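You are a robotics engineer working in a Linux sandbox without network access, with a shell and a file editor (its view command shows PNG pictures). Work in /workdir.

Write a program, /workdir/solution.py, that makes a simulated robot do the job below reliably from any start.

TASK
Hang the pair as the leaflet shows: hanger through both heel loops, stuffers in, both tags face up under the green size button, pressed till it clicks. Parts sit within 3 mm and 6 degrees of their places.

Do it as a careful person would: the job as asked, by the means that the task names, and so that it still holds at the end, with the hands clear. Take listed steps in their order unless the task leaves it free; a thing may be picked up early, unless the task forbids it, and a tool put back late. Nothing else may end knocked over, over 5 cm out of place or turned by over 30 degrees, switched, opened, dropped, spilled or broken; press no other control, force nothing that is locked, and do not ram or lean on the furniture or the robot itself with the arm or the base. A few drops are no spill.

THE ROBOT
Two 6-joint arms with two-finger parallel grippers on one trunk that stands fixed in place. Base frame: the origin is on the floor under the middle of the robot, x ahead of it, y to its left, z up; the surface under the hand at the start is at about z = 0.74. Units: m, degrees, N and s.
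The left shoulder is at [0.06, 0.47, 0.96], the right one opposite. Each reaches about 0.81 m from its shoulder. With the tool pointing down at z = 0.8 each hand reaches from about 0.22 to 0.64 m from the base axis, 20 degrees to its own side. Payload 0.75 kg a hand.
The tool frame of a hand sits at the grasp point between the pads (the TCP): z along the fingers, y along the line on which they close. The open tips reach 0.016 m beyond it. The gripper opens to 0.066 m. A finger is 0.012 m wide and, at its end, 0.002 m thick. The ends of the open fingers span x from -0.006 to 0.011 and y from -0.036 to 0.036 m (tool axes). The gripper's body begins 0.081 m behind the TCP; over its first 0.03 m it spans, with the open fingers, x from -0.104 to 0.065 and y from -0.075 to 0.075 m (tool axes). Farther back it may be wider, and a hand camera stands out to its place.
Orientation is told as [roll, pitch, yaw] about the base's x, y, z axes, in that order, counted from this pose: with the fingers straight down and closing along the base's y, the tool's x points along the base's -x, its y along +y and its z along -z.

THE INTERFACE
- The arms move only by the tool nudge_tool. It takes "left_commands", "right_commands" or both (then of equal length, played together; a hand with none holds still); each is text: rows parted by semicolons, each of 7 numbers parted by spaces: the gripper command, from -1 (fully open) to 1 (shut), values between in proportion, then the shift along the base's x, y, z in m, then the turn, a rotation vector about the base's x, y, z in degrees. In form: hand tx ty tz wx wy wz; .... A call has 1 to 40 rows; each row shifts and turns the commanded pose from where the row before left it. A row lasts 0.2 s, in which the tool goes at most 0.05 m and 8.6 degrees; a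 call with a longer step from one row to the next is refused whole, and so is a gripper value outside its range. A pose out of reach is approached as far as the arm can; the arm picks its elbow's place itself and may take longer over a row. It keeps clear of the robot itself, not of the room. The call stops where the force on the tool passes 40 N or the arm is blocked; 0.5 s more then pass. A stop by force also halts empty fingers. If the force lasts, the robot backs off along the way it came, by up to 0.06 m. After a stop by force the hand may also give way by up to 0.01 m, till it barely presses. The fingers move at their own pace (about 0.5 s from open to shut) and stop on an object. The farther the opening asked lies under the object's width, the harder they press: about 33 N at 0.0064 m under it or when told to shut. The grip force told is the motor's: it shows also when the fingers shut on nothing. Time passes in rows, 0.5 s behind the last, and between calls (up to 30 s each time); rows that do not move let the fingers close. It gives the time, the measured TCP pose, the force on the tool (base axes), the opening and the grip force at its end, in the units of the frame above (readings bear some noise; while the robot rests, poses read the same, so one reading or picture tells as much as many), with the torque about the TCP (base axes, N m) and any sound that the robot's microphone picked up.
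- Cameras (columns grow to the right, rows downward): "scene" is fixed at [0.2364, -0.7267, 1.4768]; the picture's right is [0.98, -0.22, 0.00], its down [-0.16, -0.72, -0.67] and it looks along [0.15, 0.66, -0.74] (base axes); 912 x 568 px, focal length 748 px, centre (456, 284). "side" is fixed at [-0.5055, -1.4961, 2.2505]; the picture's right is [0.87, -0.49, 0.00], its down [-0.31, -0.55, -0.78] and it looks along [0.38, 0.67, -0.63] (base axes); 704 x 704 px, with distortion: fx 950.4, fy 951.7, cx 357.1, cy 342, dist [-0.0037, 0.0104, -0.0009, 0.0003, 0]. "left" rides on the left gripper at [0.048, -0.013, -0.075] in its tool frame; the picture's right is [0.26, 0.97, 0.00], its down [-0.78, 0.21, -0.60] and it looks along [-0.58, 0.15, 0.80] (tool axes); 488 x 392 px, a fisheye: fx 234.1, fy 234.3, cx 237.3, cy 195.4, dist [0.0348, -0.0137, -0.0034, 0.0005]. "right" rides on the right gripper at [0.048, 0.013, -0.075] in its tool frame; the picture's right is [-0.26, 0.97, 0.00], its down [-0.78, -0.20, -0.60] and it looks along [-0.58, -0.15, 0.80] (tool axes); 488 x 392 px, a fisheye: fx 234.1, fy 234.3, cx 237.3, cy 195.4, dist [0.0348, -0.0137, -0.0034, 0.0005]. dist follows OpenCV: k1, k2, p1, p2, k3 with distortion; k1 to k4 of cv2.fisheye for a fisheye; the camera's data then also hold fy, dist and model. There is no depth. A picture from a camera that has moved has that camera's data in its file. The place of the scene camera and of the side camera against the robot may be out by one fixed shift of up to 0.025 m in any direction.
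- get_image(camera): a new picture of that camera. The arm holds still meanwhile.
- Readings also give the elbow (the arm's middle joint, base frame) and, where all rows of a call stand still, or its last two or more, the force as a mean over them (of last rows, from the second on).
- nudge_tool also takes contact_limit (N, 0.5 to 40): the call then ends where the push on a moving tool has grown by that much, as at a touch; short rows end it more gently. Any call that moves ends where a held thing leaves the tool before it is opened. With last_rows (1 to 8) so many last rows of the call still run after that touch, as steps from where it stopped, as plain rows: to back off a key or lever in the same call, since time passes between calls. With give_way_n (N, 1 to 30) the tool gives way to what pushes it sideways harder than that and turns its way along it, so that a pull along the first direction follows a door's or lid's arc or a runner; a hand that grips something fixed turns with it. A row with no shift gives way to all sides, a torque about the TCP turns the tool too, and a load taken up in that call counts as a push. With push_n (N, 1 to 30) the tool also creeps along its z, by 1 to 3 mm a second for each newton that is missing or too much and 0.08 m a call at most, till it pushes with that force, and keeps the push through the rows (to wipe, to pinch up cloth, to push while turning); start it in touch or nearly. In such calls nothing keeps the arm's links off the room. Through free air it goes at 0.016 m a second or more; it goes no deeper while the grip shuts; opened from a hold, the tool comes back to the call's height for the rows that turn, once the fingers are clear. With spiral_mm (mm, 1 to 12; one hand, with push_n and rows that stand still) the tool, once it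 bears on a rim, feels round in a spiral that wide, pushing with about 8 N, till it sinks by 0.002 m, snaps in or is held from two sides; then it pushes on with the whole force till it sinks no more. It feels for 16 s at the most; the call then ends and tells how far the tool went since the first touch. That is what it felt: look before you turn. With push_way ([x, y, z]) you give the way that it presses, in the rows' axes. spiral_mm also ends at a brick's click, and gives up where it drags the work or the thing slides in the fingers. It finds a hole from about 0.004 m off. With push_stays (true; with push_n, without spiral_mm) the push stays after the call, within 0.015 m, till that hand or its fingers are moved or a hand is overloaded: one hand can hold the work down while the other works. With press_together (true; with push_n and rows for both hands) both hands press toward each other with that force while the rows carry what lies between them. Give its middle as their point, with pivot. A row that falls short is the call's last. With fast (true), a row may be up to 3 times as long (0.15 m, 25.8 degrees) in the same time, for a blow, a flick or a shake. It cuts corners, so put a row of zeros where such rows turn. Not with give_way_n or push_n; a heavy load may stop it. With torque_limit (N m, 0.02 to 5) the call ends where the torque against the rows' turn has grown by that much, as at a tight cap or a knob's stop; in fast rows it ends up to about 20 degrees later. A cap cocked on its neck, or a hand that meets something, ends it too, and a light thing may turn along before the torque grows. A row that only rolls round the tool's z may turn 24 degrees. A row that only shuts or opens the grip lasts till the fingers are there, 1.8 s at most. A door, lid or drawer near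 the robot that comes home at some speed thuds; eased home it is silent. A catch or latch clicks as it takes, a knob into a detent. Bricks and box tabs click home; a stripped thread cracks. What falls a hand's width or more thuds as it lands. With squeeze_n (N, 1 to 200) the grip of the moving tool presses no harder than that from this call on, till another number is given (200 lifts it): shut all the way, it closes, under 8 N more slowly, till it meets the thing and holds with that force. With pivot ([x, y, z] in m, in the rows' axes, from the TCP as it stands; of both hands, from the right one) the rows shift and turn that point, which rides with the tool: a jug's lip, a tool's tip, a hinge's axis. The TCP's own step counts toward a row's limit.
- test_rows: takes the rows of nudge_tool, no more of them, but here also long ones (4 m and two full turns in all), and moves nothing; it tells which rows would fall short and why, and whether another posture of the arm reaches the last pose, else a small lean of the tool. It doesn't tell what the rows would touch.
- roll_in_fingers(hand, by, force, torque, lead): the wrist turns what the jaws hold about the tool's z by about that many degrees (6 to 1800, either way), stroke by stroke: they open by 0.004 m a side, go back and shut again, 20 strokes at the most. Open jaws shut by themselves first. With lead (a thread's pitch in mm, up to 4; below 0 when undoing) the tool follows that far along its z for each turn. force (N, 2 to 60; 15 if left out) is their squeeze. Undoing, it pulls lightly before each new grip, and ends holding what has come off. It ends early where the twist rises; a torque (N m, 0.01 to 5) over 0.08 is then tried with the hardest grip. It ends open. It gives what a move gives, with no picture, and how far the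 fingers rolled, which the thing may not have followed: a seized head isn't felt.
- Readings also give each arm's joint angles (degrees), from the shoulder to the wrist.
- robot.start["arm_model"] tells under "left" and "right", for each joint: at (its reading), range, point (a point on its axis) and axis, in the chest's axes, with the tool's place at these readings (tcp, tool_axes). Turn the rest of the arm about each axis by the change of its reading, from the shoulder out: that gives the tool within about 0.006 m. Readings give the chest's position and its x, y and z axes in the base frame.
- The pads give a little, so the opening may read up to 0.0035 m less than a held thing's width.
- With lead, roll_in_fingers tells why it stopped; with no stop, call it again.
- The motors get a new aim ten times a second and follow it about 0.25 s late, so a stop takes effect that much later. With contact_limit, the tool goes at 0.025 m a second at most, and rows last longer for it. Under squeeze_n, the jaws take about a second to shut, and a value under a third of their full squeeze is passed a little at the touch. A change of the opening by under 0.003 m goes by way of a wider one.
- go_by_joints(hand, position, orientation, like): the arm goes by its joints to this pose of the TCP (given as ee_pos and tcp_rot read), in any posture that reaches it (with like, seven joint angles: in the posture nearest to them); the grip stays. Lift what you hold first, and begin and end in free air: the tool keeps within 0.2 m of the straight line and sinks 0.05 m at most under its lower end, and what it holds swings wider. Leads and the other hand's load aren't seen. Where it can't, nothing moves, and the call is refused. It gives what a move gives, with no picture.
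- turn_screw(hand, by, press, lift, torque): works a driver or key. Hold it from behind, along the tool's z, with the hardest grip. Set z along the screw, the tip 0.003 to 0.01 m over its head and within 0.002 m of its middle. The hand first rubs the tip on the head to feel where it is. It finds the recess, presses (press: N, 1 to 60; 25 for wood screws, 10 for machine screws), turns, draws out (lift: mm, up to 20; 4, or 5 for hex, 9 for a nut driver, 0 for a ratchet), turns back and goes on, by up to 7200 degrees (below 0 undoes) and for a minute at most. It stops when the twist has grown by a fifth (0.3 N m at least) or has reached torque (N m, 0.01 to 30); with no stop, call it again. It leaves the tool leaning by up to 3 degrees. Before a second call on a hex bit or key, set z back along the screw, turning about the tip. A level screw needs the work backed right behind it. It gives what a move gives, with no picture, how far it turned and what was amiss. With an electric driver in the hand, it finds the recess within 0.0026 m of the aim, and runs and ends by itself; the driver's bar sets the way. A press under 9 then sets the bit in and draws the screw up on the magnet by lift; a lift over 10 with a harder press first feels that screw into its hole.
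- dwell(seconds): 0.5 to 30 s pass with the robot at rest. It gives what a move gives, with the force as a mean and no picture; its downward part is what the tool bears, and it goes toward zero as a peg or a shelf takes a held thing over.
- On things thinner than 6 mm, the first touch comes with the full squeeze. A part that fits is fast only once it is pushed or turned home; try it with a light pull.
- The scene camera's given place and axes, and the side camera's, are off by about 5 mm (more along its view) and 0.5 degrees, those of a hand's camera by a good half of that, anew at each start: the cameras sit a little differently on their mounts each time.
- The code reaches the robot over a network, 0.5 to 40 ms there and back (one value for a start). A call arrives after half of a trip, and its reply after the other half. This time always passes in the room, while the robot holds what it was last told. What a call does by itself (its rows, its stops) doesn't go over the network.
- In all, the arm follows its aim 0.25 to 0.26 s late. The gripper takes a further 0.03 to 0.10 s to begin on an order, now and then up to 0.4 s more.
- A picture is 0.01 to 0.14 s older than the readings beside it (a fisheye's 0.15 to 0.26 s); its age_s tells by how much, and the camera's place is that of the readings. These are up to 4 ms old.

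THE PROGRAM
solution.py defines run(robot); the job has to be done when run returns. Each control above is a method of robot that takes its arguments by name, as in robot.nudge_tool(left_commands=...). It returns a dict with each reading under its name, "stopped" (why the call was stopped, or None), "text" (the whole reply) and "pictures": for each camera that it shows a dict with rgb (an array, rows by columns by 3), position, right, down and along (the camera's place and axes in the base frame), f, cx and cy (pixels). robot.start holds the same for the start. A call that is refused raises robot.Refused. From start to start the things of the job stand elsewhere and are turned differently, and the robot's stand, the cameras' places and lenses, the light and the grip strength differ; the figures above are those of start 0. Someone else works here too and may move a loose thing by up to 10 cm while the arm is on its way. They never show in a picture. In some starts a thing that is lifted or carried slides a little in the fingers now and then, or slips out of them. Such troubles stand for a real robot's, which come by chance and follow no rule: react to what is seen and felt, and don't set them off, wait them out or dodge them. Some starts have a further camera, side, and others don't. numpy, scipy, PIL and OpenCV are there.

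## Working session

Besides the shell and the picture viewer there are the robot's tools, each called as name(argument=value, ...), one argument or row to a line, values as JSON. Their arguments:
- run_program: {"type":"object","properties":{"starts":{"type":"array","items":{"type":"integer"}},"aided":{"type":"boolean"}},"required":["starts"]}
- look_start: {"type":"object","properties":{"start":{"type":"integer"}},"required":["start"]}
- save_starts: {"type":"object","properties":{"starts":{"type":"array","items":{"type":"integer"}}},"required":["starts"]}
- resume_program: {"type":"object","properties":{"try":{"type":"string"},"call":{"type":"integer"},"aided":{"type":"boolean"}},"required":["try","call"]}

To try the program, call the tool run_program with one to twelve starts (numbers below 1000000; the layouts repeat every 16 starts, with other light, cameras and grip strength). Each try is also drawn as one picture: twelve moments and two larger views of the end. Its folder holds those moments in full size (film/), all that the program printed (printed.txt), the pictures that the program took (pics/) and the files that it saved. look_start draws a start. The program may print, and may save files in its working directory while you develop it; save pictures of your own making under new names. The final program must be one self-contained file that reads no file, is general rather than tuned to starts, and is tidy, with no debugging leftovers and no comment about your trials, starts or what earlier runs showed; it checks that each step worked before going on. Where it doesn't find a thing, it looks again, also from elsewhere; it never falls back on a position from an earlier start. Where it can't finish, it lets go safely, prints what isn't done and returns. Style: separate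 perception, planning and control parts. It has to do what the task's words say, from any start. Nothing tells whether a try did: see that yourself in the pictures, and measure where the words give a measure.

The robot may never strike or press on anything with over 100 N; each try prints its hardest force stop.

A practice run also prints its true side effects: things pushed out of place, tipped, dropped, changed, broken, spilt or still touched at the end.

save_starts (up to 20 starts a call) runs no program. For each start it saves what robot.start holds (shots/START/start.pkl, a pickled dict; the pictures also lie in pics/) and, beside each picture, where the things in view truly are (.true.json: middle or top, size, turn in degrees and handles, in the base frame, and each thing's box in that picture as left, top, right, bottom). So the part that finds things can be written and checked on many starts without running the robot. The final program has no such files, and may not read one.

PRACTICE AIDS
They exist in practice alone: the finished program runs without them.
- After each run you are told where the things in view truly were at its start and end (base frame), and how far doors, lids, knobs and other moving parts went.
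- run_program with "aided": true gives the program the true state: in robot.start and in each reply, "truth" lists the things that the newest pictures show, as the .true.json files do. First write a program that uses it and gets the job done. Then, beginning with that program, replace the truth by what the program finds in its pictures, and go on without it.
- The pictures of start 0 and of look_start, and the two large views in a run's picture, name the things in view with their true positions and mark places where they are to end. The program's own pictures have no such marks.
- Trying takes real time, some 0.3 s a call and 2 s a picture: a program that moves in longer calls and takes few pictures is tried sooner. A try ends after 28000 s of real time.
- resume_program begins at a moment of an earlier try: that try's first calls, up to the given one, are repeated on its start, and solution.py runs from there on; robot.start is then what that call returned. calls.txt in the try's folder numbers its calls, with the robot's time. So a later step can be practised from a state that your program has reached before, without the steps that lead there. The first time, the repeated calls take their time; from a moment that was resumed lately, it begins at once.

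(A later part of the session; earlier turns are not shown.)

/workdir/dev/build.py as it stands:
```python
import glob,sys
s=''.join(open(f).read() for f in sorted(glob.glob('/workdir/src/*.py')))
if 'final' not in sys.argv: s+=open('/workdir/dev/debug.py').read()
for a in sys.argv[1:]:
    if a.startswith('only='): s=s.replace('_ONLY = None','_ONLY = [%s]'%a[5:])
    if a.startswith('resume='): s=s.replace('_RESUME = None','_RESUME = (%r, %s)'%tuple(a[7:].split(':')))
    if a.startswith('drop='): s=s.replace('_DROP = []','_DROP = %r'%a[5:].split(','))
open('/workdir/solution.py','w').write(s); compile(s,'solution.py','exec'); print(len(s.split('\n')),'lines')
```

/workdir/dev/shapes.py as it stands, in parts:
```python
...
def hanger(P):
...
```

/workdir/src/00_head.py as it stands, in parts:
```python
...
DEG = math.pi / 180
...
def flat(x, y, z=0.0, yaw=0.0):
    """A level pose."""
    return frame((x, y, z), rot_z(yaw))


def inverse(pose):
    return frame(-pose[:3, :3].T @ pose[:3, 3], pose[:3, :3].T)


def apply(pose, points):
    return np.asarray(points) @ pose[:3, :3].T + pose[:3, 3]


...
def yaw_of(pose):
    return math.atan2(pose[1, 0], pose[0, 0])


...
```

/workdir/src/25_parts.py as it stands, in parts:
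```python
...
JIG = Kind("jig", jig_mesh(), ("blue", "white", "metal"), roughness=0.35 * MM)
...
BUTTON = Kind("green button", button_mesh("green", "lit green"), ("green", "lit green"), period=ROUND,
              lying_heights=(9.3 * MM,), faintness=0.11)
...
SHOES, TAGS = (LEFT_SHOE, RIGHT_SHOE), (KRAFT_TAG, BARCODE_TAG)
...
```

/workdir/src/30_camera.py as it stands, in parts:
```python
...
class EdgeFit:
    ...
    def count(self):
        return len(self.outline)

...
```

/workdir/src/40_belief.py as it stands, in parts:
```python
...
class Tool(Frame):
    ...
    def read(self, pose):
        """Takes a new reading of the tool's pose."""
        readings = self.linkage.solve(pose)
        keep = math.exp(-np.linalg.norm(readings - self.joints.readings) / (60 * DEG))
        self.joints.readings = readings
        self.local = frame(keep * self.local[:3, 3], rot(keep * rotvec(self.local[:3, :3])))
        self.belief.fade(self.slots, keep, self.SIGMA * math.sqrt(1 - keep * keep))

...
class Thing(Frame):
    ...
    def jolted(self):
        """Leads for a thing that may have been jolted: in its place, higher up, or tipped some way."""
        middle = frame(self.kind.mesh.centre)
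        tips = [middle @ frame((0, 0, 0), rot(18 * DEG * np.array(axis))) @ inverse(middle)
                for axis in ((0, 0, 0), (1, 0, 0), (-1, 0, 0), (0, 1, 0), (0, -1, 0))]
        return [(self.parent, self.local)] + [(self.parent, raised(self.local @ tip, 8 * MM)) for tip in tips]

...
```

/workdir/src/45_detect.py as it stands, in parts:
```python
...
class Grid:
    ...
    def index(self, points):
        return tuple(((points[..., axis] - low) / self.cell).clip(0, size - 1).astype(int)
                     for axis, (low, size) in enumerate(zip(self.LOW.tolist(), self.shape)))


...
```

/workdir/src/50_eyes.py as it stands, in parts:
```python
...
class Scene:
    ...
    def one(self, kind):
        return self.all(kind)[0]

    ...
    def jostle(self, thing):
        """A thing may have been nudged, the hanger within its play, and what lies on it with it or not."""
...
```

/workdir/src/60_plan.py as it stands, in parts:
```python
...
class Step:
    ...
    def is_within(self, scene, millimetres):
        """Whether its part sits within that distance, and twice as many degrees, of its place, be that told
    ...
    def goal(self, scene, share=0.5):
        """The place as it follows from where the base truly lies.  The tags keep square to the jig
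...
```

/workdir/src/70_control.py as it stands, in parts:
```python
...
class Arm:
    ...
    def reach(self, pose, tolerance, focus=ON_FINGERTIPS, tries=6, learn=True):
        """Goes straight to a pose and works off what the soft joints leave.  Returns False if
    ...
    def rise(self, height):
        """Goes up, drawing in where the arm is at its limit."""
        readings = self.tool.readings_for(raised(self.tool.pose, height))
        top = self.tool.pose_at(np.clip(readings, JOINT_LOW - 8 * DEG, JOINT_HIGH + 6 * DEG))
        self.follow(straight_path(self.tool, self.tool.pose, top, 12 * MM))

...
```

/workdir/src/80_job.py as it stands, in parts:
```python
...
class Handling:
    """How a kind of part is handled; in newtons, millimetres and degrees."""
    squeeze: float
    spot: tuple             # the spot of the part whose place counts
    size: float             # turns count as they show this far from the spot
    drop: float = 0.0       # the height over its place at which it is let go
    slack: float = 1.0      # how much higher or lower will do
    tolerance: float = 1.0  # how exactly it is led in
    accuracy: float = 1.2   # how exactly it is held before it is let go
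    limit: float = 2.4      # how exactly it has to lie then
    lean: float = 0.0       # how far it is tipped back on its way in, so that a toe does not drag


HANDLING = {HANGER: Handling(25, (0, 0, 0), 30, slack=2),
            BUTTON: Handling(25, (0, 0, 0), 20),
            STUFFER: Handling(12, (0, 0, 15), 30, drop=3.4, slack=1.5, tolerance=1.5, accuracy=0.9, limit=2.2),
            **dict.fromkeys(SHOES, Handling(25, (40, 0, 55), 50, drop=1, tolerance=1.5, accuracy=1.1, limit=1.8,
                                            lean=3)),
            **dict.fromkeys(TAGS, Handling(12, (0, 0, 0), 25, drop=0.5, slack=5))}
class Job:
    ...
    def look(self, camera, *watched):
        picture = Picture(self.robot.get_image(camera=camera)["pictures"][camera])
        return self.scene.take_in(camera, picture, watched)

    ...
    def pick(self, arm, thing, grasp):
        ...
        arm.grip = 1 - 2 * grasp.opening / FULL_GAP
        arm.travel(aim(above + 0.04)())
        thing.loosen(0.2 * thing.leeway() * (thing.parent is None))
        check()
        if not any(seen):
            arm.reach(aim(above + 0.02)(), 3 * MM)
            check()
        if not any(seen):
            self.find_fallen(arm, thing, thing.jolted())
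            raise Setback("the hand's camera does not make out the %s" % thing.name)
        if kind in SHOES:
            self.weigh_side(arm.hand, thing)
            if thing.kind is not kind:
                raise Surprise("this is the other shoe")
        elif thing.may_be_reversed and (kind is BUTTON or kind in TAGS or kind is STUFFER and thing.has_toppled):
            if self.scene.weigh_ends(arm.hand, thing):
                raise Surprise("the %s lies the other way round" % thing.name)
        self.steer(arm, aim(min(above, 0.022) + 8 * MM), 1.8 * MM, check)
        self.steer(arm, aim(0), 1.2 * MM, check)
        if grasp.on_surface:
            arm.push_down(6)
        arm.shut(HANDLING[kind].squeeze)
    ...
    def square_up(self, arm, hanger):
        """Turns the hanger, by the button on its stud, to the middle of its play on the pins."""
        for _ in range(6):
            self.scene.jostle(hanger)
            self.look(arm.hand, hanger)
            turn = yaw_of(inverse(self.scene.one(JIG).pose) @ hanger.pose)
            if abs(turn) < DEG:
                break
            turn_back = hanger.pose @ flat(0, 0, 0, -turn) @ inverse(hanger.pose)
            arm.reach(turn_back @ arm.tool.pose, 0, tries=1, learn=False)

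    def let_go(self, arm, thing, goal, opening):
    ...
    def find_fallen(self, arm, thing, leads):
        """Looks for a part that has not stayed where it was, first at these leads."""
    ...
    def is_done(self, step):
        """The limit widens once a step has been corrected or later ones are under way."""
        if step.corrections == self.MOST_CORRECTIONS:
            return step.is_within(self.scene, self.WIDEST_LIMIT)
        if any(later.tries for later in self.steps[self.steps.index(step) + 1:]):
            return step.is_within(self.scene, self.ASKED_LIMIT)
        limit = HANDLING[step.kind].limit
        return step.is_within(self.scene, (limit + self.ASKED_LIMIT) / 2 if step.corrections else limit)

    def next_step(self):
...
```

```bash
cd /workdir && grep -i -l "stop" runs/0[34]*/log.txt | head -20; grep -i -h -B2 "stop" runs/03[3-9]*/log.txt runs/040*/log.txt | cut -c1-200 | grep -i -B2 force | head -20; echo; for f in runs/0[234]*/log.txt; do awk '/PLACED stuffer/{s=1} /PLACED (left|right) shoe/{if(s) print FILENAME, $0}' $f | cut -c1-150; done; for r in 049_start1119 046_start1106 049_start1120; do tail -62 runs/$r/calls.txt | awk '{printf "%s%.1f ", substr($4,1,1), (p?$2-p:0); p=$2}'; echo; done; sed -n 1,60p dev/debug.py | cut -c1-160 | grep -n -i -E "stop|truth"
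```

```text
runs/031_start40/log.txt
runs/031_start41/log.txt
runs/031_start42/log.txt
runs/031_start43/log.txt
runs/031_start44/log.txt
runs/031_start45/log.txt
runs/031_start46/log.txt
runs/031_start47/log.txt
runs/032_start45/log.txt
runs/032_start48/log.txt
runs/032_start49/log.txt
runs/032_start50/log.txt
runs/032_start51/log.txt
runs/032_start52/log.txt
runs/032_start53/log.txt
runs/032_start54/log.txt
runs/033_start1009/log.txt
runs/033_start1010/log.txt
runs/034_start1013/log.txt
runs/034_start1015/log.txt
 641.8   pic 132 call 381 left 0.2s *kra:0.52/199/1 jig:0.69/260/1 han:0.70/230/1 lef:0.45/260/2 rig:0.44/145/2 stu:0.35/38/0 stu:-0.24/5/0!
 641.8      in hand [-0.33 -0.35  0.48] [ 0.15 -0.2  -0.67] gap 39.2
 643.5    TEXT stopped in row 5 (left hand): the force on the tool passed its limit at 40 N (the readings are from after the stop); the commanded pose is now the measured one []
 644.2     mv l n4 21.3mm err [-0.5 -2.3 11.7] [-0.2  0.5 -0.4] dq [ 0.05 -0.23  4.46 -1.23 -3.84  2.7 ] qe [-0.01  0.15 -2.52  0.39  2.45 -1.28] trim [-0.3   0.08  0.17  0.04] el 39 F [-17.2, 13.9, -
 644.2    steered [-0.62 -2.25 11.72] [-0.18  0.47 -0.41]
 644.2   BRINGFAIL the left arm was stopped: stopped in row 5 (left hand): the force on the tool passed its limit at 40 N (the readings are from after the stop); the commanded pose is now the measured
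--
  83.3   pic 19 call 57 right 0.5s *rig:0.43/247/1
  83.3      in hand [-0.26  0.09  0.22] [-0.09 -0.38  0.17] gap 53.4
  85.6    TEXT stopped in row 6 (right hand): the force on the tool passed its limit at 40 N (the readings are from after the stop); the commanded pose is now the measured one []
  86.3     mv r n3 25.0mm err [-0.1 -0.3 -2.7] [-0.1  0.2 -0.2] dq [ 0.   -2.5   0.11  0.05  2.38 -0.05] qe [ 0.02  0.28 -0.13 -0.26  0.06  0.39] trim [-0.12  0.14 -0.    0.18] el 40 F [-8.0, -6.1, -0
  86.3   BRINGFAIL the right arm was stopped: stopped in row 6 (right hand): the force on the tool passed its limit at 40 N (the readings are from after the stop); the commanded pose is now the measur
--
 342.4   discover kraft tag ['left', 'scene', 'side'] True [ 344. -133.  816.] -32 tilt 6
 349.0     mv l n5 40.0mm err [-0.   0.4  2. ] [-0.1 -0.2 -0.2] dq [ 0.    1.26 -9.    0.16  8.79 -0.63] qe [ 0.02 -0.41  0.44 -0.01 -0.22  0.27] trim [ 0.02 -0.23  0.12  0.07] el 31 F [-8.4, 14.4, -5
 350.2    TEXT stopped in row 4 (left hand): the force on the tool passed its limit at 40 N (the readings are from after the stop); the commanded pose is now the measured one []
 351.0     mv l n20 424.0mm err [ 233.4 -339.5  -61.2] [-20.   -0.7  -0.6] dq [-9.   -9.    9.    8.65  4.64 -9.  ] qe [ 19.37  73.65 -88.54  -8.55  -4.7   19.76] trim [ 0.02 -0.23  0.12  0.07] el 33 
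 351.0 SETBACK kraft tag : the left arm was stopped: stopped in row 4 (left hand): the force on the tool passed its limit at 40 N (the readings are from after the stop); the commanded pose is now the 
--
  68.3   pic 16 call 42 right 0.1s *rig:0.56/170/2

runs/020_start8/log.txt  255.2 PLACED right shoe 1.0 mm 0.4 0.4 deg [-0.55 -1.   -0.11]
runs/021_start0/log.txt  294.8 PLACED right shoe 1.0 mm 0.4 0.3 deg [-0.47  0.4  -0.26]
runs/021_start15/log.txt  800.4 PLACED right shoe 0.9 mm 0.1 0.2 deg [-0.73  0.27  0.12]
runs/022_start11/log.txt  320.5 PLACED right shoe 1.2 mm 0.5 0.2 deg [-0.34 -1.92 -0.07]
runs/022_start11/log.txt  378.6 PLACED right shoe 1.5 mm 0.1 0.4 deg [-1.21 -0.48 -0.25]
runs/023_start12/log.txt  219.6 PLACED left shoe 0.6 mm 0.0 0.5 deg [-0.23  0.04 -0.5 ]
runs/023_start12/log.txt  270.6 PLACED right shoe 0.4 mm 0.1 0.1 deg [-0.25  0.18 -0.36]
runs/023_start12/log.txt  451.1 PLACED right shoe 1.6 mm 0.2 0.3 deg [-1.12  0.93  0.28]
runs/023_start13/log.txt  427.6 PLACED right shoe 1.0 mm 0.1 0.5 deg [-0.58 -0.09 -0.16]
runs/023_start14/log.txt  213.1 PLACED left shoe 0.6 mm 0.1 0.5 deg [-0.14 -0.25 -0.89]
runs/023_start14/log.txt  271.6 PLACED right shoe 0.5 mm 0.5 0.5 deg [ 0.46 -1.16 -0.58]
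runs/024_start16/log.txt  302.3 PLACED right shoe 0.4 mm 0.2 0.4 deg [ 0.56 -0.33 -0.33]
runs/024_start22/log.txt  298.4 PLACED right shoe 1.5 mm 0.1 0.2 deg [-1.29  0.65  0.14]
runs/028_start24/log.txt  224.0 PLACED right shoe 0.3 mm 0.4 0.5 deg [-0.06 -0.29 -0.36]
runs/028_start26/log.txt  515.2 PLACED left shoe 0.8 mm 0.3 0.2 deg [ 0.65 -1.    0.03]
runs/028_start27/log.txt  371.8 PLACED right shoe 0.1 mm 0.3 0.4 deg [ 0.14 -0.18 -0.18]
runs/028_start28/log.txt  192.8 PLACED left shoe 0.2 mm 0.7 0.5 deg [ 0.44 -0.67 -0.73]
runs/028_start28/log.txt  244.0 PLACED right shoe 0.6 mm 0.3 0.1 deg [ 0.2  -0.08 -0.33]
runs/031_start43/log.txt  291.4 PLACED right shoe 0.7 mm 0.5 0.4 deg [ 0.15  0.16 -0.42]
runs/031_start44/log.txt  188.2 PLACED left shoe 0.9 mm 0.6 0.5 deg [ 1.14 -0.56 -0.43]
runs/031_start44/log.txt  279.9 PLACED right shoe 0.3 mm 0.3 0.6 deg [ 0.22 -0.49 -0.81]
runs/031_start46/log.txt  327.9 PLACED right shoe 0.5 mm 0.1 0.1 deg [-0.36  0.06 -0.35]
runs/033_start1004/log.txt  203.2 PLACED left shoe 0.9 mm 0.3 0.4 deg [-0.31  0.23 -0.57]
runs/033_start1004/log.txt  249.7 PLACED right shoe 0.6 mm 0.3 0.1 deg [-0.42 -0.37 -0.35]
runs/033_start1006/log.txt  211.0 PLACED left shoe 0.9 mm 0.5 0.6 deg [ 0.48 -1.54 -0.8 ]
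runs/033_start1006/log.txt  271.5 PLACED right shoe 0.5 mm 0.2 0.5 deg [ 0.73 -0.09 -0.37]
runs/034_start1016/log.txt  215.7 PLACED right shoe 0.8 mm 0.1 0.2 deg [-0.31  1.    0.08]
runs/034_start1019/log.txt  268.9 PLACED right shoe 0.4 mm 0.1 0.4 deg [ 0.02 -0.36 -0.38]
runs/034_start1019/log.txt  401.3 PLACED left shoe 0.7 mm 1.2 0.4 deg [-0.28  1.94 -0.2 ]
runs/034_start1020/log.txt  162.3 PLACED left shoe 1.3 mm 0.6 0.4 deg [-0.96 -0.67 -0.67]
runs/034_start1020/log.txt  211.8 PLACED right shoe 1.2 mm 0.3 0.1 deg [-1.03  0.05 -0.27]
runs/034_start1020/log.txt  342.9 PLACED left shoe 0.7 mm 0.1 0.7 deg [-0.18  0.77 -0.53]
runs/034_start1022/log.txt  180.8 PLACED left shoe 0.5 mm 0.0 0.4 deg [ 0.62 -0.29 -0.71]
runs/034_start1022/log.txt  235.7 PLACED right shoe 0.3 mm 0.4 0.5 deg [ 0.52 -0.32 -0.75]
runs/034_start1023/log.txt  530.3 PLACED right shoe 0.5 mm 0.0 0.2 deg [ 0.26 -0.28 -0.11]
runs/034_start1024/log.txt  249.0 PLACED right shoe 0.4 mm 0.3 0.3 deg [-0.07 -0.55 -0.26]
runs/035_start1019/log.txt  322.4 PLACED right shoe 0.7 mm 0.3 0.4 deg [ 0.41  0.46 -0.32]
runs/035_start1032/log.txt  188.3 PLACED right shoe 0.7 mm 0.3 0.5 deg [ 0.88  0.18 -0.46]
runs/035_start1035/log.txt  325.6 PLACED right shoe 0.1 mm 0.5 0.3 deg [ 0.05 -0.57 -0.31]
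runs/036_start1036/log.txt  187.9 PLACED left shoe 0.5 mm 0.4 0.6 deg [ 0.85 -0.84 -0.8 ]
runs/036_start1036/log.txt  239.0 PLACED right shoe 0.9 mm 0.4 0.1 deg [-0.48  1.17 -0.18]
runs/036_start1038/log.txt  173.2 PLACED left shoe 0.9 mm 0.5 0.7 deg [-0.32 -0.77 -1.11]
runs/036_start1038/log.txt  223.0 PLACED right shoe 0.5 mm 0.5 0.5 deg [ 0.64 -0.89 -0.59]
runs/036_start1040/log.txt  245.3 PLACED right shoe 0.7 mm 0.5 0.3 deg [-0.24 -1.07 -0.22]
runs/037_start1048/log.txt  182.8 PLACED right shoe 0.9 mm 0.2 0.3 deg [ 1.02  0.39 -0.23]
runs/037_start1051/log.txt  244.5 PLACED right shoe 0.3 mm 0.1 0.4 deg [ 0.04 -0.13 -0.49]
runs/037_start1052/log.txt  169.6 PLACED left shoe 0.8 mm 0.7 0.4 deg [ 0.74 -0.38 -0.66]
runs/037_start1052/log.txt  218.7 PLACED right shoe 0.8 mm 0.1 0.2 deg [ 0.49 -0.56 -0.47]
runs/037_start1054/log.txt  177.5 PLACED left shoe 1.0 mm 0.4 0.4 deg [-0.01  0.38 -0.76]
runs/037_start1054/log.txt  227.6 PLACED right shoe 0.6 mm 0.4 0.4 deg [ 0.58 -1.01 -0.53]
runs/037_start1056/log.txt  232.4 PLACED right shoe 0.7 mm 0.2 0.4 deg [-0.09  0.56 -0.46]
runs/039_start1045/log.txt  716.5 PLACED right shoe 2.1 mm 0.2 0.3 deg [ 2.19 -1.01 -0.57]
runs/040_start1064/log.txt  205.4 PLACED right shoe 0.5 mm 0.2 0.3 deg [ 0.35  0.32 -0.06]
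runs/040_start1067/log.txt  253.3 PLACED right shoe 0.6 mm 0.3 0.4 deg [ 0.8  -0.39 -0.47]
runs/040_start1068/log.txt  191.0 PLACED left shoe 0.6 mm 0.2 0.4 deg [ 0.76  0.12 -0.48]
runs/040_start1068/log.txt  238.5 PLACED right shoe 0.4 mm 0.3 0.1 deg [-0.05 -0.39 -0.45]
runs/040_start1070/log.txt  179.9 PLACED left shoe 1.0 mm 0.3 0.7 deg [ 1.18 -1.07 -1.16]
runs/040_start1070/log.txt  231.3 PLACED right shoe 0.8 mm 0.2 0.4 deg [-0.5  -0.41 -0.51]
runs/041_start2000/log.txt  311.7 PLACED right shoe 1.0 mm 0.1 0.1 deg [ 0.12  0.72 -0.49]
runs/041_start2012/log.txt  191.2 PLACED left shoe 0.3 mm 0.7 0.5 deg [ 0.45 -1.23 -0.58]
runs/041_start2012/log.txt  245.0 PLACED right shoe 0.9 mm 0.1 0.1 deg [-0.73 -0.64 -0.14]
runs/043_start2008/log.txt  296.5 PLACED right shoe 0.7 mm 0.1 0.3 deg [0.14 0.67 0.28]
runs/047_start1102/log.txt  191.2 PLACED left shoe 1.4 mm 0.6 0.4 deg [ 1.55 -1.57 -0.61]
runs/047_start1102/log.txt  242.2 PLACED right shoe 0.2 mm 0.4 0.5 deg [ 0.2  -0.27 -0.72]
g0.0 n6.2 g0.8 g0.0 n2.6 g0.1 n1.6 g0.0 n1.6 g0.1 n1.8 g0.0 n4.4 g0.7 g0.0 n2.2 n1.3 g0.1 n2.1 g0.0 n1.2 n1.7 g0.0 g0.3 n5.6 g0.8 g0.0 n2.3 g0.0 n1.8 n1.4 n1.3 g0.1 n1.2 g0.0 n1.9 g0.0 n2.9 g0.1 n2.1 g0.0 n1.6 n1.3 n1.4 n1.3 g0.1 n1.9 n1.5 n1.4 n1.3 g0.1 n1.1 n1.0 g0.1 g0.2 n1.2 n1.7 g0.0 n5.9 g0.7 g0.1 g0.2 
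n0.0 n1.3 g0.1 n1.4 g0.0 n1.8 g0.7 g0.1 n4.5 g0.7 g0.0 n2.1 g0.0 n1.9 n1.3 g0.0 n1.1 n1.7 g0.0 g0.2 n9.3 n6.4 g0.7 g0.1 n2.4 n1.3 n1.4 n1.3 n1.3 g0.0 g0.2 n2.1 g0.0 n1.6 g0.1 n1.8 g0.0 n3.5 g0.0 n2.1 n1.4 g0.0 n1.5 g0.0 n1.6 g0.0 n2.1 n1.4 n1.3 n1.3 g0.0 n1.1 n1.0 g0.0 g0.1 n2.2 n1.7 g0.0 n6.5 g0.7 g0.0 g0.2 
n0.0 g0.1 n1.8 g0.0 n1.6 g0.0 n1.7 g0.0 n5.6 g0.7 g0.0 n2.0 g0.0 n1.5 n1.3 g0.0 n2.1 n1.4 g0.0 n1.1 n1.7 g0.0 g0.2 n9.2 n4.9 g0.7 g0.0 n2.4 n1.3 g0.0 n1.8 g0.0 n1.4 g0.0 n1.7 g0.1 n5.4 g0.7 g0.0 n2.1 n1.3 n1.3 n1.3 g0.0 n1.9 n1.3 n1.4 n1.3 g0.0 n1.1 n0.9 g0.0 g0.2 n1.5 g0.0 n1.1 n2.0 g0.0 n5.3 g0.7 g0.0 g0.3 
11:_ST = {'clock': 0.0, 'pic': 0, 'call': 0, 'truth': None}
22:            rep = dict(s.r.nudge_tool(**k)); rep['stopped'] = 'TESTDROP row %d of %d at %s' % (n, len(rows), rep[drop + '_ee_pos'])
25:        extra = [l[:160] for l in rep['text'].split('\n') if l and not l.startswith(('left', 'right', 'clock', 'chest', 'taken', 'stops so far', 'stopped in'))]
26:        if extra or rep['stopped']: _log('   TEXT', rep['stopped'], extra)
33:        if rep['stopped']: _log('   GOSTOP', rep['stopped'])
36:        rep = s.r.get_image(**k); _ST['pic'] += 1; _ST['call'] += 1; _ST['data'] = rep['pictures'][k['camera']]; _ST['truth'] = rep.get('truth'); return rep
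54:        _pk.dump(dict(before=before, after=_state(s.scene), camera=camera, data=d, truth=_ST['truth'], watched=[s.scene.things.index(t) for t in watched]), open
```

```bash
cd /workdir && python - <<'E'
def sub(f,a,b):
    s=open(f).read(); assert s.count(a)==1,(a,s.count(a)); open(f,'w').write(s.replace(a,b))
f='src/80_job.py'
sub(f,'''        """Turns the hanger, by the button on its stud, to the middle of its play on the pins."""
        for _ in range(6):
            self.scene.jostle(hanger)
            self.look(arm.hand, hanger)
            turn = yaw_of(inverse(self.scene.one(JIG).pose) @ hanger.pose)
            if abs(turn) < DEG:
                break
            turn_back = hanger.pose @ flat(0, 0, 0, -turn) @ inverse(hanger.pose)
            arm.reach(turn_back @ arm.tool.pose, 0, tries=1, learn=False)
''','''        """Turns the hanger, by the button on its stud and within its play on the pins, square to the pair.
        The hand turns farther while the hanger lags."""
        turn = 0.0
        for _ in range(8):
            self.scene.jostle(hanger)
            self.look(arm.hand, hanger)
            ahead, aside, _ = sum(apply(inverse(hanger.pose), self.scene.one(kind).middle) for kind in SHOES)
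            skew = math.atan2(aside, ahead)
            if abs(skew) < 0.4 * DEG:
                break
            turn = np.clip(skew + 0.5 * turn * (turn * skew > 0), -3 * DEG, 3 * DEG)
            swing = hanger.pose @ flat(0, 0, 0, turn) @ inverse(hanger.pose)
            arm.reach(swing @ arm.tool.pose, 0, tries=1, learn=False)
''')
sub(f,'''            self.find_fallen(arm, thing, thing.jolted())

    def carry_out''','''            self.find_fallen(arm, thing, thing.jolted())
        elif goal.base and HANDLING[thing.kind].second_look:
            arm.rise(0.05)
            self.look(arm.hand, thing)

    def carry_out''')
sub(f,'''so that a toe does not drag
''','''so that a toe does not drag
    second_look: bool = False  # whether it is measured again from higher up, as no pin fixes its place
''')
sub(f,'''accuracy=0.9, limit=2.2),''','''accuracy=0.9, limit=2.2,
                              second_look=True),''')
sub(f,'''lean=3)),''','''lean=3, second_look=True)),''')
sub(f,'''        """The limit widens once a step has been corrected or later ones are under way."""
        if step.corrections == self.MOST_CORRECTIONS:
            return step.is_within(self.scene, self.WIDEST_LIMIT)
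        if any(later.tries for later in self.steps[self.steps.index(step) + 1:]):
            return step.is_within(self.scene, self.ASKED_LIMIT)
        limit = HANDLING[step.kind].limit
        return step.is_within(self.scene, (limit + self.ASKED_LIMIT) / 2 if step.corrections else limit)
''','''        """The limit widens a little once a step has been corrected or later ones are under way, and to
        the one asked for once those are on the stud."""
        begun = [later.kind for later in self.steps[self.steps.index(step) + 1:] if later.tries]
        if step.corrections == self.MOST_CORRECTIONS:
            return step.is_within(self.scene, self.WIDEST_LIMIT)
        if any(kind in (*TAGS, BUTTON) for kind in begun):
            return step.is_within(self.scene, self.ASKED_LIMIT)
        return step.is_within(self.scene, HANDLING[step.kind].limit + 0.4 * bool(step.corrections or begun))
''')
s=open(f).read().replace('second_look: bool = False  #','recheck: bool = False   #').replace('second_look','recheck'); open(f,'w').write(s)
E
grep -n "def one" -A4 src/50_eyes.py; grep -n "def weigh_side" -A28 src/50_eyes.py; python dev/build.py; cat dev/ev.sh
```

```text
68:    def one(self, kind):
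69-        return self.all(kind)[0]
70-
71-    def all(self, kind):
72-        return [thing for thing in self.things if thing.kind is kind]
161:    def weigh_side(self, camera, shoe):
162-        """Adds what a picture tells of whether a shoe is the left one, and names both shoes anew."""
163-        view = self.view(camera, [shoe])
164-        left, right = (self.match(camera, view, shoe, kind.mesh, kind.roughness, 0.1 * shoe.leeway()).fit
165-                       for kind in SHOES)
166-        if max(left.merit, right.merit) > GOOD_MATCH:
167-            shoe.leftness += (left.score - right.score) * min(left.count, right.count)
168-        shoes = sorted(self.all(LEFT_SHOE) + self.all(RIGHT_SHOE), key=lambda thing: -thing.leftness)
169-        for thing, kind in zip(shoes, SHOES):
170-            thing.kind = kind
171-
172-    def weigh_ends(self, camera, thing):
173-        """Turns a part end for end if a close picture bears that out better, and tells whether it did.
174-        A tag that was taken the wrong way round may be well off in place and tilt too.  A button that
175-        lies on its side may hide its hole, so it stays in doubt."""
176-        view, kind = self.view(camera, [thing]), thing.kind
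177-        leeway = thing.level_spread(sigmas(6, 10)) if kind in TAGS else 0.02 * thing.leeway()
178-        fits = [self.match(camera, view, thing, mesh, 0.15 * MM, leeway).fit
179-                for mesh in (kind.mesh, Mesh([kind.mesh.placed(kind.reversal())]))]
180-        as_taken, turned_over = ((fit.score - 0.3) * fit.count for fit in fits)
181-        is_reversed = turned_over > as_taken + (kind is BUTTON)
182-        if is_reversed:
183-            thing.reset(self.cameras[camera].pose @ fits[1].pose @ kind.reversal(), sigmas(2, 1))
184-        thing.may_be_reversed = kind is BUTTON and thing.has_toppled
185-        return is_reversed
186-
187-    def standing(self):
188-        return [thing for thing in self.things if thing.found and not thing.held]
189-
3089 lines
#!/bin/bash
for r in /workdir/runs/$1_*; do echo $(basename $r) c$(grep -c CARRY $r/log.txt) $(grep -E "SETBACK|BRINGFAIL|UNLOADFAIL|EXC|REFIND|GOREF|GOSTOP" $r/log.txt | sed 's/SETBACK [^:]*: //' | cut -c1-70 | head -8 | tr '\n' '|') $(grep "END cpu" $r/log.txt| tail -1 | cut -c1-30); done
```

run_program(
  starts=[1131,1132,1133,1134,1135,1122,1125,1126],
)

```text
start 1131: the program ran to its end; ended at 441 s after 318 calls; force stops 0; side effects: none; picture: runs/050_start1131/film.png
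truly, at the start (base frame, m): studded hanger middle [0.363, 0.286, 0.771], turned -87.0 degrees; kraft tag middle [0.378, 0.187, 0.763], turned -87.0 degrees; barcode tag middle [0.382, 0.122, 0.763], turned -87.0 degrees; light blue trainer middle [0.476, -0.396, 0.782], turned -151.0 degrees; pulp stuffer middle [0.316, -0.022, 0.772], turned 121.0 degrees; light blue trainer middle [0.559, -0.127, 0.782], turned 41.0 degrees; pulp stuffer middle [0.408, -0.228, 0.772], turned 25.0 degrees; green size button middle [0.428, -0.107, 0.748], turned -78.0 degrees; shoe strap middle [0.553, -0.12, 0.802], turned to -0.0 degrees (shut 0.0, open 110.0); tag rest middle [0.376, 0.222, 0.751], turned -87.0 degrees; yellow size button middle [0.47, 0.17, 0.748], turned -90.0 degrees; red size button middle [0.51, 0.23, 0.748], turned -90.0 degrees; shoe strap middle [0.481, -0.404, 0.802], turned to -0.0 degrees (shut 0.0, open 110.0)
truly, at the end (base frame, m): studded hanger middle [0.356, -0.099, 0.819], turned -91.0 degrees; kraft tag middle [0.354, -0.08, 0.815], turned -180.0 degrees; barcode tag middle [0.354, -0.12, 0.816], turned 1.0 degrees; light blue trainer middle [0.482, -0.058, 0.782], turned -90.0 degrees; pulp stuffer middle [0.448, -0.142, 0.795], turned 90.0 degrees; light blue trainer middle [0.482, -0.143, 0.782], turned -89.0 degrees; pulp stuffer middle [0.448, -0.057, 0.795], turned 91.0 degrees; green size button middle [0.354, -0.099, 0.825], turned -92.0 degrees; tag rest middle [0.376, 0.222, 0.751], turned -87.0 degrees
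truly, parts that move: shoe strap turns from 0 (shut) to 110 (open) degrees: -0 at the start, -0 to -0 on the way, -0 at the end; shoe strap turns from 0 (shut) to 110 (open) degrees: -0 at the start, -0 to -0 on the way, -0 at the end; shoe strap turns from 0 (shut) to 110 (open) degrees: -0 at the start, -0 to -0 on the way, -0 at the end; shoe strap turns from 0 (shut) to 110 (open) degrees: -0 at the start, -0 to -0 on the way, -0 at the end; shoe strap turns from 0 (shut) to 110 (open) degrees: -0 at the start, -0 to -0 on the way, -0 at the end; shoe strap turns from 0 (shut) to 110 (open) degrees: -0 at the start, -0 to -0 on the way, -0 at the end; shoe strap turns from 0 (shut) to 110 (open) degrees: -0 at the start, -0 to -0 on the way, -0 at the end; shoe strap turns from 0 (shut) to 110 (open) degrees: -0 at the start, -0 to -0 on the way, -0 at the end
The pair is hung.

start 1132: the program ran to its end; ended at 513 s after 349 calls; force stops 0; side effects: none; picture: runs/050_start1132/film.png
truly, at the start (base frame, m): studded hanger middle [0.37, 0.199, 0.771], turned -93.0 degrees; kraft tag middle [0.373, 0.098, 0.763], turned -93.0 degrees; barcode tag middle [0.369, 0.033, 0.763], turned -93.0 degrees; light blue trainer middle [0.463, -0.571, 0.782], turned -91.0 degrees; pulp stuffer middle [0.319, -0.16, 0.772], turned -74.0 degrees; light blue trainer middle [0.411, -0.328, 0.782], turned -71.0 degrees; pulp stuffer middle [0.577, -0.193, 0.772], turned 158.0 degrees; green size button middle [0.397, -0.057, 0.748], turned 164.0 degrees; tag rest middle [0.375, 0.133, 0.751], turned -93.0 degrees; yellow size button middle [0.52, 0.07, 0.748], turned -90.0 degrees; red size button middle [0.56, 0.13, 0.748], turned -90.0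 degrees; shoe strap middle [0.42, -0.325, 0.802], turned to -0.0 degrees (shut 0.0, open 110.0)
truly, at the end (base frame, m): studded hanger middle [0.406, -0.2, 0.819], turned -90.0 degrees; kraft tag middle [0.404, -0.18, 0.815], turned 180.0 degrees; barcode tag middle [0.405, -0.219, 0.816], turned 1.0 degrees; light blue trainer middle [0.532, -0.157, 0.782], turned -89.0 degrees; pulp stuffer middle [0.498, -0.156, 0.795], turned -89.0 degrees; light blue trainer middle [0.532, -0.242, 0.782], turned -90.0 degrees; pulp stuffer middle [0.498, -0.243, 0.795], turned 89.0 degrees; green size button middle [0.405, -0.2, 0.825], turned -168.0 degrees; tag rest middle [0.375, 0.133, 0.751], turned -93.0 degrees
truly, parts that move: shoe strap turns from 0 (shut) to 110 (open) degrees: -0 at the start, -0 to -0 on the way, -0 at the end; shoe strap turns from 0 (shut) to 110 (open) degrees: -0 at the start, -0 to -0 on the way, -0 at the end; shoe strap turns from 0 (shut) to 110 (open) degrees: -0 at the start, -0 to -0 on the way, -0 at the end; shoe strap turns from 0 (shut) to 110 (open) degrees: -0 at the start, -0 to -0 on the way, -0 at the end; shoe strap turns from 0 (shut) to 110 (open) degrees: -0 at the start, -0 to -0 on the way, -0 at the end; shoe strap turns from 0 (shut) to 110 (open) degrees: -0 at the start, -0 to -0 on the way, -0 at the end; shoe strap turns from 0 (shut) to 110 (open) degrees: -0 at the start, -0 to -0 on the way, -0 at the end; shoe strap turns from 0 (shut) to 110 (open) degrees: -0 at the start, -0 to -0 on the way, -0 at the end
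The pair is hung.

start 1133: the program ran to its end; ended at 469 s after 303 calls; force stops 0; side effects: none; picture: runs/050_start1133/film.png
truly, at the start (base frame, m): studded hanger middle [0.4, 0.249, 0.771], turned -109.0 degrees; kraft tag middle [0.376, 0.152, 0.763], turned -109.0 degrees; barcode tag middle [0.354, 0.09, 0.763], turned -109.0 degrees; light blue trainer middle [0.543, -0.084, 0.782], turned 20.0 degrees; pulp stuffer middle [0.594, -0.326, 0.772], turned 7.0 degrees; light blue trainer middle [0.397, -0.308, 0.782], turned -93.0 degrees; pulp stuffer middle [0.386, -0.472, 0.772], turned -180.0 degrees; green size button middle [0.601, 0.278, 0.748], turned 95.0 degrees; shoe strap middle [0.406, -0.309, 0.802], turned to -0.0 degrees (shut 0.0, open 110.0); tag rest middle [0.387, 0.185, 0.751], turned -109.0 degrees; shoe strap middle [0.539, -0.075, 0.802], turned to -0.0 degrees (shut 0.0, open 110.0); yellow size button middle [0.52, 0.17, 0.748], turned -90.0 degrees
truly, at the end (base frame, m): studded hanger middle [0.406, -0.101, 0.819], turned -90.0 degrees; kraft tag middle [0.405, -0.081, 0.815], turned 180.0 degrees; barcode tag middle [0.405, -0.121, 0.816], turned 1.0 degrees; light blue trainer middle [0.532, -0.055, 0.782], turned -89.0 degrees; pulp stuffer middle [0.5, -0.142, 0.795], turned -91.0 degrees; light blue trainer middle [0.534, -0.143, 0.782], turned -89.0 degrees; pulp stuffer middle [0.497, -0.058, 0.795], turned -88.0 degrees; green size button middle [0.404, -0.101, 0.825], turned 110.0 degrees; tag rest middle [0.387, 0.185, 0.751], turned -109.0 degrees
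truly, parts that move: shoe strap turns from 0 (shut) to 110 (open) degrees: -0 at the start, -0 to -0 on the way, -0 at the end; shoe strap turns from 0 (shut) to 110 (open) degrees: -0 at the start, -0 to -0 on the way, -0 at the end; shoe strap turns from 0 (shut) to 110 (open) degrees: -0 at the start, -0 to -0 on the way, -0 at the end; shoe strap turns from 0 (shut) to 110 (open) degrees: -0 at the start, -0 to -0 on the way, -0 at the end; shoe strap turns from 0 (shut) to 110 (open) degrees: -0 at the start, -0 to -0 on the way, -0 at the end; shoe strap turns from 0 (shut) to 110 (open) degrees: -0 at the start, -0 to -0 on the way, -0 at the end; shoe strap turns from 0 (shut) to 110 (open) degrees: -0 at the start, -0 to -0 on the way, -0 at the end; shoe strap turns from 0 (shut) to 110 (open) degrees: -0 at the start, -0 to -0 on the way, -0 at the end
The pair is hung.

start 1134: the program ran to its end; ended at 446 s after 308 calls; force stops 0; side effects: none; picture: runs/050_start1134/film.png
truly, at the start (base frame, m): studded hanger middle [0.354, 0.127, 0.771], turned -95.0 degrees; kraft tag middle [0.354, 0.027, 0.763], turned -95.0 degrees; barcode tag middle [0.348, -0.038, 0.763], turned -95.0 degrees; light blue trainer middle [0.555, -0.525, 0.782], turned -75.0 degrees; pulp stuffer middle [0.544, -0.038, 0.772], turned 25.0 degrees; light blue trainer middle [0.495, -0.405, 0.782], turned 88.0 degrees; pulp stuffer middle [0.358, -0.34, 0.772], turned -49.0 degrees; green size button middle [0.479, -0.12, 0.748], turned -49.0 degrees; tag rest middle [0.357, 0.062, 0.751], turned -95.0 degrees; yellow size button middle [0.52, 0.12, 0.748], turned -90.0 degrees; shoe strap middle [0.485, -0.404, 0.802], turned to -0.0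 degrees (shut 0.0, open 110.0); red size button middle [0.56, 0.18, 0.748], turned -90.0 degrees; shoe strap middle [0.564, -0.523, 0.802], turned to -0.0 degrees (shut 0.0, open 110.0)
truly, at the end (base frame, m): studded hanger middle [0.406, -0.149, 0.819], turned -90.0 degrees; kraft tag middle [0.405, -0.13, 0.815], turned -179.0 degrees; barcode tag middle [0.406, -0.17, 0.816], turned 2.0 degrees; light blue trainer middle [0.532, -0.108, 0.782], turned -89.0 degrees; pulp stuffer middle [0.499, -0.192, 0.795], turned -91.0 degrees; light blue trainer middle [0.533, -0.194, 0.782], turned -90.0 degrees; pulp stuffer middle [0.498, -0.107, 0.795], turned -89.0 degrees; green size button middle [0.404, -0.149, 0.825], turned -46.0 degrees; tag rest middle [0.357, 0.062, 0.751], turned -95.0 degrees
truly, parts that move: shoe strap turns from 0 (shut) to 110 (open) degrees: -0 at the start, -0 to -0 on the way, -0 at the end; shoe strap turns from 0 (shut) to 110 (open) degrees: -0 at the start, -0 to -0 on the way, -0 at the end; shoe strap turns from 0 (shut) to 110 (open) degrees: -0 at the start, -0 to -0 on the way, -0 at the end; shoe strap turns from 0 (shut) to 110 (open) degrees: -0 at the start, -0 to -0 on the way, -0 at the end; shoe strap turns from 0 (shut) to 110 (open) degrees: -0 at the start, -0 to -0 on the way, -0 at the end; shoe strap turns from 0 (shut) to 110 (open) degrees: -0 at the start, -0 to -0 on the way, -0 at the end; shoe strap turns from 0 (shut) to 110 (open) degrees: -0 at the start, -0 to -0 on the way, -0 at the end; shoe strap turns from 0 (shut) to 110 (open) degrees: -0 at the start, -0 to -0 on the way, -0 at the end
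The pair is hung.

start 1135: the program ran to its end; ended at 597 s after 423 calls; force stops 0; side effects: none; picture: runs/050_start1135/film.png
truly, at the start (base frame, m): studded hanger middle [0.425, 0.331, 0.771], turned -101.0 degrees; kraft tag middle [0.414, 0.231, 0.763], turned -101.0 degrees; barcode tag middle [0.401, 0.167, 0.763], turned -101.0 degrees; light blue trainer middle [0.47, -0.47, 0.782], turned -109.0 degrees; pulp stuffer middle [0.446, -0.225, 0.772], turned 59.0 degrees; light blue trainer middle [0.57, -0.256, 0.782], turned -169.0 degrees; pulp stuffer middle [0.42, -0.155, 0.772], turned -62.0 degrees; green size button middle [0.519, -0.037, 0.748], turned -175.0 degrees; tag rest middle [0.421, 0.265, 0.751], turned -101.0 degrees; yellow size button middle [0.57, 0.22, 0.748], turned -90.0 degrees; red size button middle [0.61, 0.28, 0.748], turned -90.0 degrees; shoe strap middle [0.571, -0.266, 0.802], turned to -0.0 degrees (shut 0.0, open 110.0)
truly, at the end (base frame, m): studded hanger middle [0.456, -0.05, 0.819], turned -90.0 degrees; kraft tag middle [0.454, -0.03, 0.815], turned -179.0 degrees; barcode tag middle [0.454, -0.07, 0.816], turned 1.0 degrees; light blue trainer middle [0.582, -0.006, 0.782], turned -90.0 degrees; pulp stuffer middle [0.549, -0.008, 0.795], turned 91.0 degrees; light blue trainer middle [0.582, -0.093, 0.782], turned -89.0 degrees; pulp stuffer middle [0.548, -0.095, 0.795], turned -89.0 degrees; green size button middle [0.454, -0.05, 0.825], turned -170.0 degrees; tag rest middle [0.421, 0.265, 0.751], turned -101.0 degrees
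truly, parts that move: shoe strap turns from 0 (shut) to 110 (open) degrees: -0 at the start, -0 to -0 on the way, -0 at the end; shoe strap turns from 0 (shut) to 110 (open) degrees: -0 at the start, -0 to -0 on the way, -0 at the end; shoe strap turns from 0 (shut) to 110 (open) degrees: -0 at the start, -0 to -0 on the way, -0 at the end; shoe strap turns from 0 (shut) to 110 (open) degrees: -0 at the start, -0 to -0 on the way, -0 at the end; shoe strap turns from 0 (shut) to 110 (open) degrees: -0 at the start, -0 to -0 on the way, -0 at the end; shoe strap turns from 0 (shut) to 110 (open) degrees: -0 at the start, -0 to -0 on the way, -0 at the end; shoe strap turns from 0 (shut) to 110 (open) degrees: -0 at the start, -0 to -0 on the way, -0 at the end; shoe strap turns from 0 (shut) to 110 (open) degrees: -0 at the start, -0 to -0 on the way, -0 at the end
The pair is hung.

start 1122: the program ran to its end; ended at 650 s after 438 calls; force stops 0; side effects: none; picture: runs/050_start1122/film.png
truly, at the start (base frame, m): studded hanger middle [0.434, 0.305, 0.771], turned -97.0 degrees; kraft tag middle [0.43, 0.204, 0.763], turned -97.0 degrees; barcode tag middle [0.422, 0.14, 0.763], turned -97.0 degrees; light blue trainer middle [0.657, -0.428, 0.782], turned 103.0 degrees; pulp stuffer middle [0.429, 0.046, 0.772], turned 36.0 degrees; light blue trainer middle [0.566, -0.257, 0.782], turned -44.0 degrees; pulp stuffer middle [0.424, -0.307, 0.772], turned 38.0 degrees; green size button middle [0.499, 0.032, 0.748], turned 81.0 degrees; tag rest middle [0.435, 0.239, 0.751], turned -97.0 degrees; shoe strap middle [0.573, -0.25, 0.802], turned to -0.0 degrees (shut 0.0, open 110.0); yellow size button middle [0.62, 0.17, 0.748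], turned -90.0 degrees; red size button middle [0.66, 0.23, 0.748], turned -90.0 degrees
truly, at the end (base frame, m): studded hanger middle [0.506, -0.099, 0.819], turned -91.0 degrees; kraft tag middle [0.505, -0.079, 0.815], turned 179.0 degrees; barcode tag middle [0.504, -0.119, 0.816], turned 0.0 degrees; light blue trainer middle [0.632, -0.056, 0.782], turned -89.0 degrees; pulp stuffer middle [0.598, -0.145, 0.795], turned -90.0 degrees; light blue trainer middle [0.632, -0.144, 0.782], turned -90.0 degrees; pulp stuffer middle [0.599, -0.056, 0.795], turned 91.0 degrees; green size button middle [0.504, -0.099, 0.825], turned 81.0 degrees; tag rest middle [0.435, 0.239, 0.751], turned -97.0 degrees
truly, parts that move: shoe strap turns from 0 (shut) to 110 (open) degrees: -0 at the start, -0 to -0 on the way, -0 at the end; shoe strap turns from 0 (shut) to 110 (open) degrees: -0 at the start, -0 to -0 on the way, -0 at the end; shoe strap turns from 0 (shut) to 110 (open) degrees: -0 at the start, -0 to -0 on the way, -0 at the end; shoe strap turns from 0 (shut) to 110 (open) degrees: -0 at the start, -0 to -0 on the way, -0 at the end; shoe strap turns from 0 (shut) to 110 (open) degrees: -0 at the start, -0 to -0 on the way, -0 at the end; shoe strap turns from 0 (shut) to 110 (open) degrees: -0 at the start, -0 to -0 on the way, -0 at the end; shoe strap turns from 0 (shut) to 110 (open) degrees: -0 at the start, -0 to -0 on the way, -0 at the end; shoe strap turns from 0 (shut) to 110 (open) degrees: -0 at the start, -0 to -0 on the way, -0 at the end
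The pair is hung.

start 1125: the program ran to its end; ended at 586 s after 389 calls; force stops 0; side effects: none; picture: runs/050_start1125/film.png
truly, at the start (base frame, m): studded hanger middle [0.406, 0.348, 0.771], turned -97.0 degrees; kraft tag middle [0.403, 0.247, 0.763], turned -97.0 degrees; barcode tag middle [0.395, 0.183, 0.763], turned -97.0 degrees; light blue trainer middle [0.515, -0.291, 0.782], turned 85.0 degrees; pulp stuffer middle [0.439, -0.128, 0.772], turned 74.0 degrees; light blue trainer middle [0.656, 0.036, 0.782], turned -61.0 degrees; pulp stuffer middle [0.445, -0.192, 0.772], turned -86.0 degrees; green size button middle [0.506, -0.124, 0.748], turned -66.0 degrees; shoe strap middle [0.506, -0.291, 0.802], turned to -0.0 degrees (shut 0.0, open 110.0); tag rest middle [0.407, 0.282, 0.751], turned -97.0 degrees; shoe strap middle [0.665, 0.04, 0.802], turned to -0.0 degrees (shut 0.0, open 110.0); yellow size button middle [0.57, 0.27, 0.748], turned -90.0 degrees; red size button middle [0.61, 0.33, 0.748], turned -90.0 degrees
truly, at the end (base frame, m): studded hanger middle [0.456, 0.001, 0.819], turned -91.0 degrees; kraft tag middle [0.455, 0.021, 0.815], turned 178.0 degrees; barcode tag middle [0.455, -0.019, 0.816], turned -1.0 degrees; light blue trainer middle [0.583, 0.043, 0.782], turned -90.0 degrees; pulp stuffer middle [0.548, 0.044, 0.795], turned 91.0 degrees; light blue trainer middle [0.583, -0.043, 0.782], turned -90.0 degrees; pulp stuffer middle [0.549, -0.041, 0.795], turned -90.0 degrees; green size button middle [0.454, 0.001, 0.825], turned -61.0 degrees; tag rest middle [0.407, 0.282, 0.751], turned -97.0 degrees
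truly, parts that move: shoe strap turns from 0 (shut) to 110 (open) degrees: -0 at the start, -0 to -0 on the way, -0 at the end; shoe strap turns from 0 (shut) to 110 (open) degrees: -0 at the start, -0 to -0 on the way, -0 at the end; shoe strap turns from 0 (shut) to 110 (open) degrees: -0 at the start, -0 to -0 on the way, -0 at the end; shoe strap turns from 0 (shut) to 110 (open) degrees: -0 at the start, -0 to -0 on the way, -0 at the end; shoe strap turns from 0 (shut) to 110 (open) degrees: -0 at the start, -0 to -0 on the way, -0 at the end; shoe strap turns from 0 (shut) to 110 (open) degrees: -0 at the start, -0 to -0 on the way, -0 at the end; shoe strap turns from 0 (shut) to 110 (open) degrees: -0 at the start, -0 to -0 on the way, -0 at the end; shoe strap turns from 0 (shut) to 110 (open) degrees: -0 at the start, -0 to -0 on the way, -0 at the end
The pair is hung.

start 1126: the program ran to its end; ended at 430 s after 300 calls; force stops 0; side effects: none; picture: runs/050_start1126/film.png
truly, at the start (base frame, m): studded hanger middle [0.3, 0.268, 0.771], turned -101.0 degrees; kraft tag middle [0.289, 0.168, 0.763], turned -101.0 degrees; barcode tag middle [0.276, 0.104, 0.763], turned -101.0 degrees; light blue trainer middle [0.296, -0.459, 0.782], turned -135.0 degrees; pulp stuffer middle [0.318, 0.003, 0.772], turned -83.0 degrees; light blue trainer middle [0.347, -0.254, 0.782], turned -74.0 degrees; pulp stuffer middle [0.485, -0.256, 0.772], turned 37.0 degrees; green size button middle [0.387, 0.233, 0.748], turned 85.0 degrees; shoe strap middle [0.356, -0.252, 0.802], turned to -0.0 degrees (shut 0.0, open 110.0); tag rest middle [0.296, 0.202, 0.751], turned -101.0 degrees; yellow size button middle [0.42,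 0.17, 0.748], turned -90.0 degrees; red size button middle [0.46, 0.23, 0.748], turned -90.0 degrees; leaflet middle [0.67, -0.139, 0.873], turned -103.0 degrees; shoe strap middle [0.303, -0.465, 0.802], turned to -0.0 degrees (shut 0.0, open 110.0)
truly, at the end (base frame, m): studded hanger middle [0.306, -0.101, 0.819], turned -89.0 degrees; kraft tag middle [0.304, -0.081, 0.815], turned 179.0 degrees; barcode tag middle [0.304, -0.121, 0.816], turned 0.0 degrees; light blue trainer middle [0.431, -0.056, 0.782], turned -90.0 degrees; pulp stuffer middle [0.397, -0.056, 0.795], turned -89.0 degrees; light blue trainer middle [0.432, -0.142, 0.782], turned -91.0 degrees; pulp stuffer middle [0.397, -0.143, 0.795], turned 88.0 degrees; green size button middle [0.304, -0.101, 0.825], turned 114.0 degrees; tag rest middle [0.296, 0.202, 0.751], turned -101.0 degrees; shoe strap middle [0.441, -0.142, 0.802], turned to -0.0 degrees (shut 0.0, open 110.0); yellow size button middle [0.42, 0.17, 0.748], turned -90.0 degrees; red size button middle [0.46, 0.23, 0.748], turned -90.0 degrees
truly, parts that move: shoe strap turns from 0 (shut) to 110 (open) degrees: -0 at the start, -0 to -0 on the way, -0 at the end; shoe strap turns from 0 (shut) to 110 (open) degrees: -0 at the start, -0 to -0 on the way, -0 at the end; shoe strap turns from 0 (shut) to 110 (open) degrees: -0 at the start, -0 to -0 on the way, -0 at the end; shoe strap turns from 0 (shut) to 110 (open) degrees: -0 at the start, -0 to -0 on the way, -0 at the end; shoe strap turns from 0 (shut) to 110 (open) degrees: -0 at the start, -0 to -0 on the way, -0 at the end; shoe strap turns from 0 (shut) to 110 (open) degrees: -0 at the start, -0 to -0 on the way, -0 at the end; shoe strap turns from 0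 (shut) to 110 (open) degrees: -0 at the start, -0 to -0 on the way, -0 at the end; shoe strap turns from 0 (shut) to 110 (open) degrees: -0 at the start, -0 to -0 on the way, -0 at the end
The pair is hung.
```

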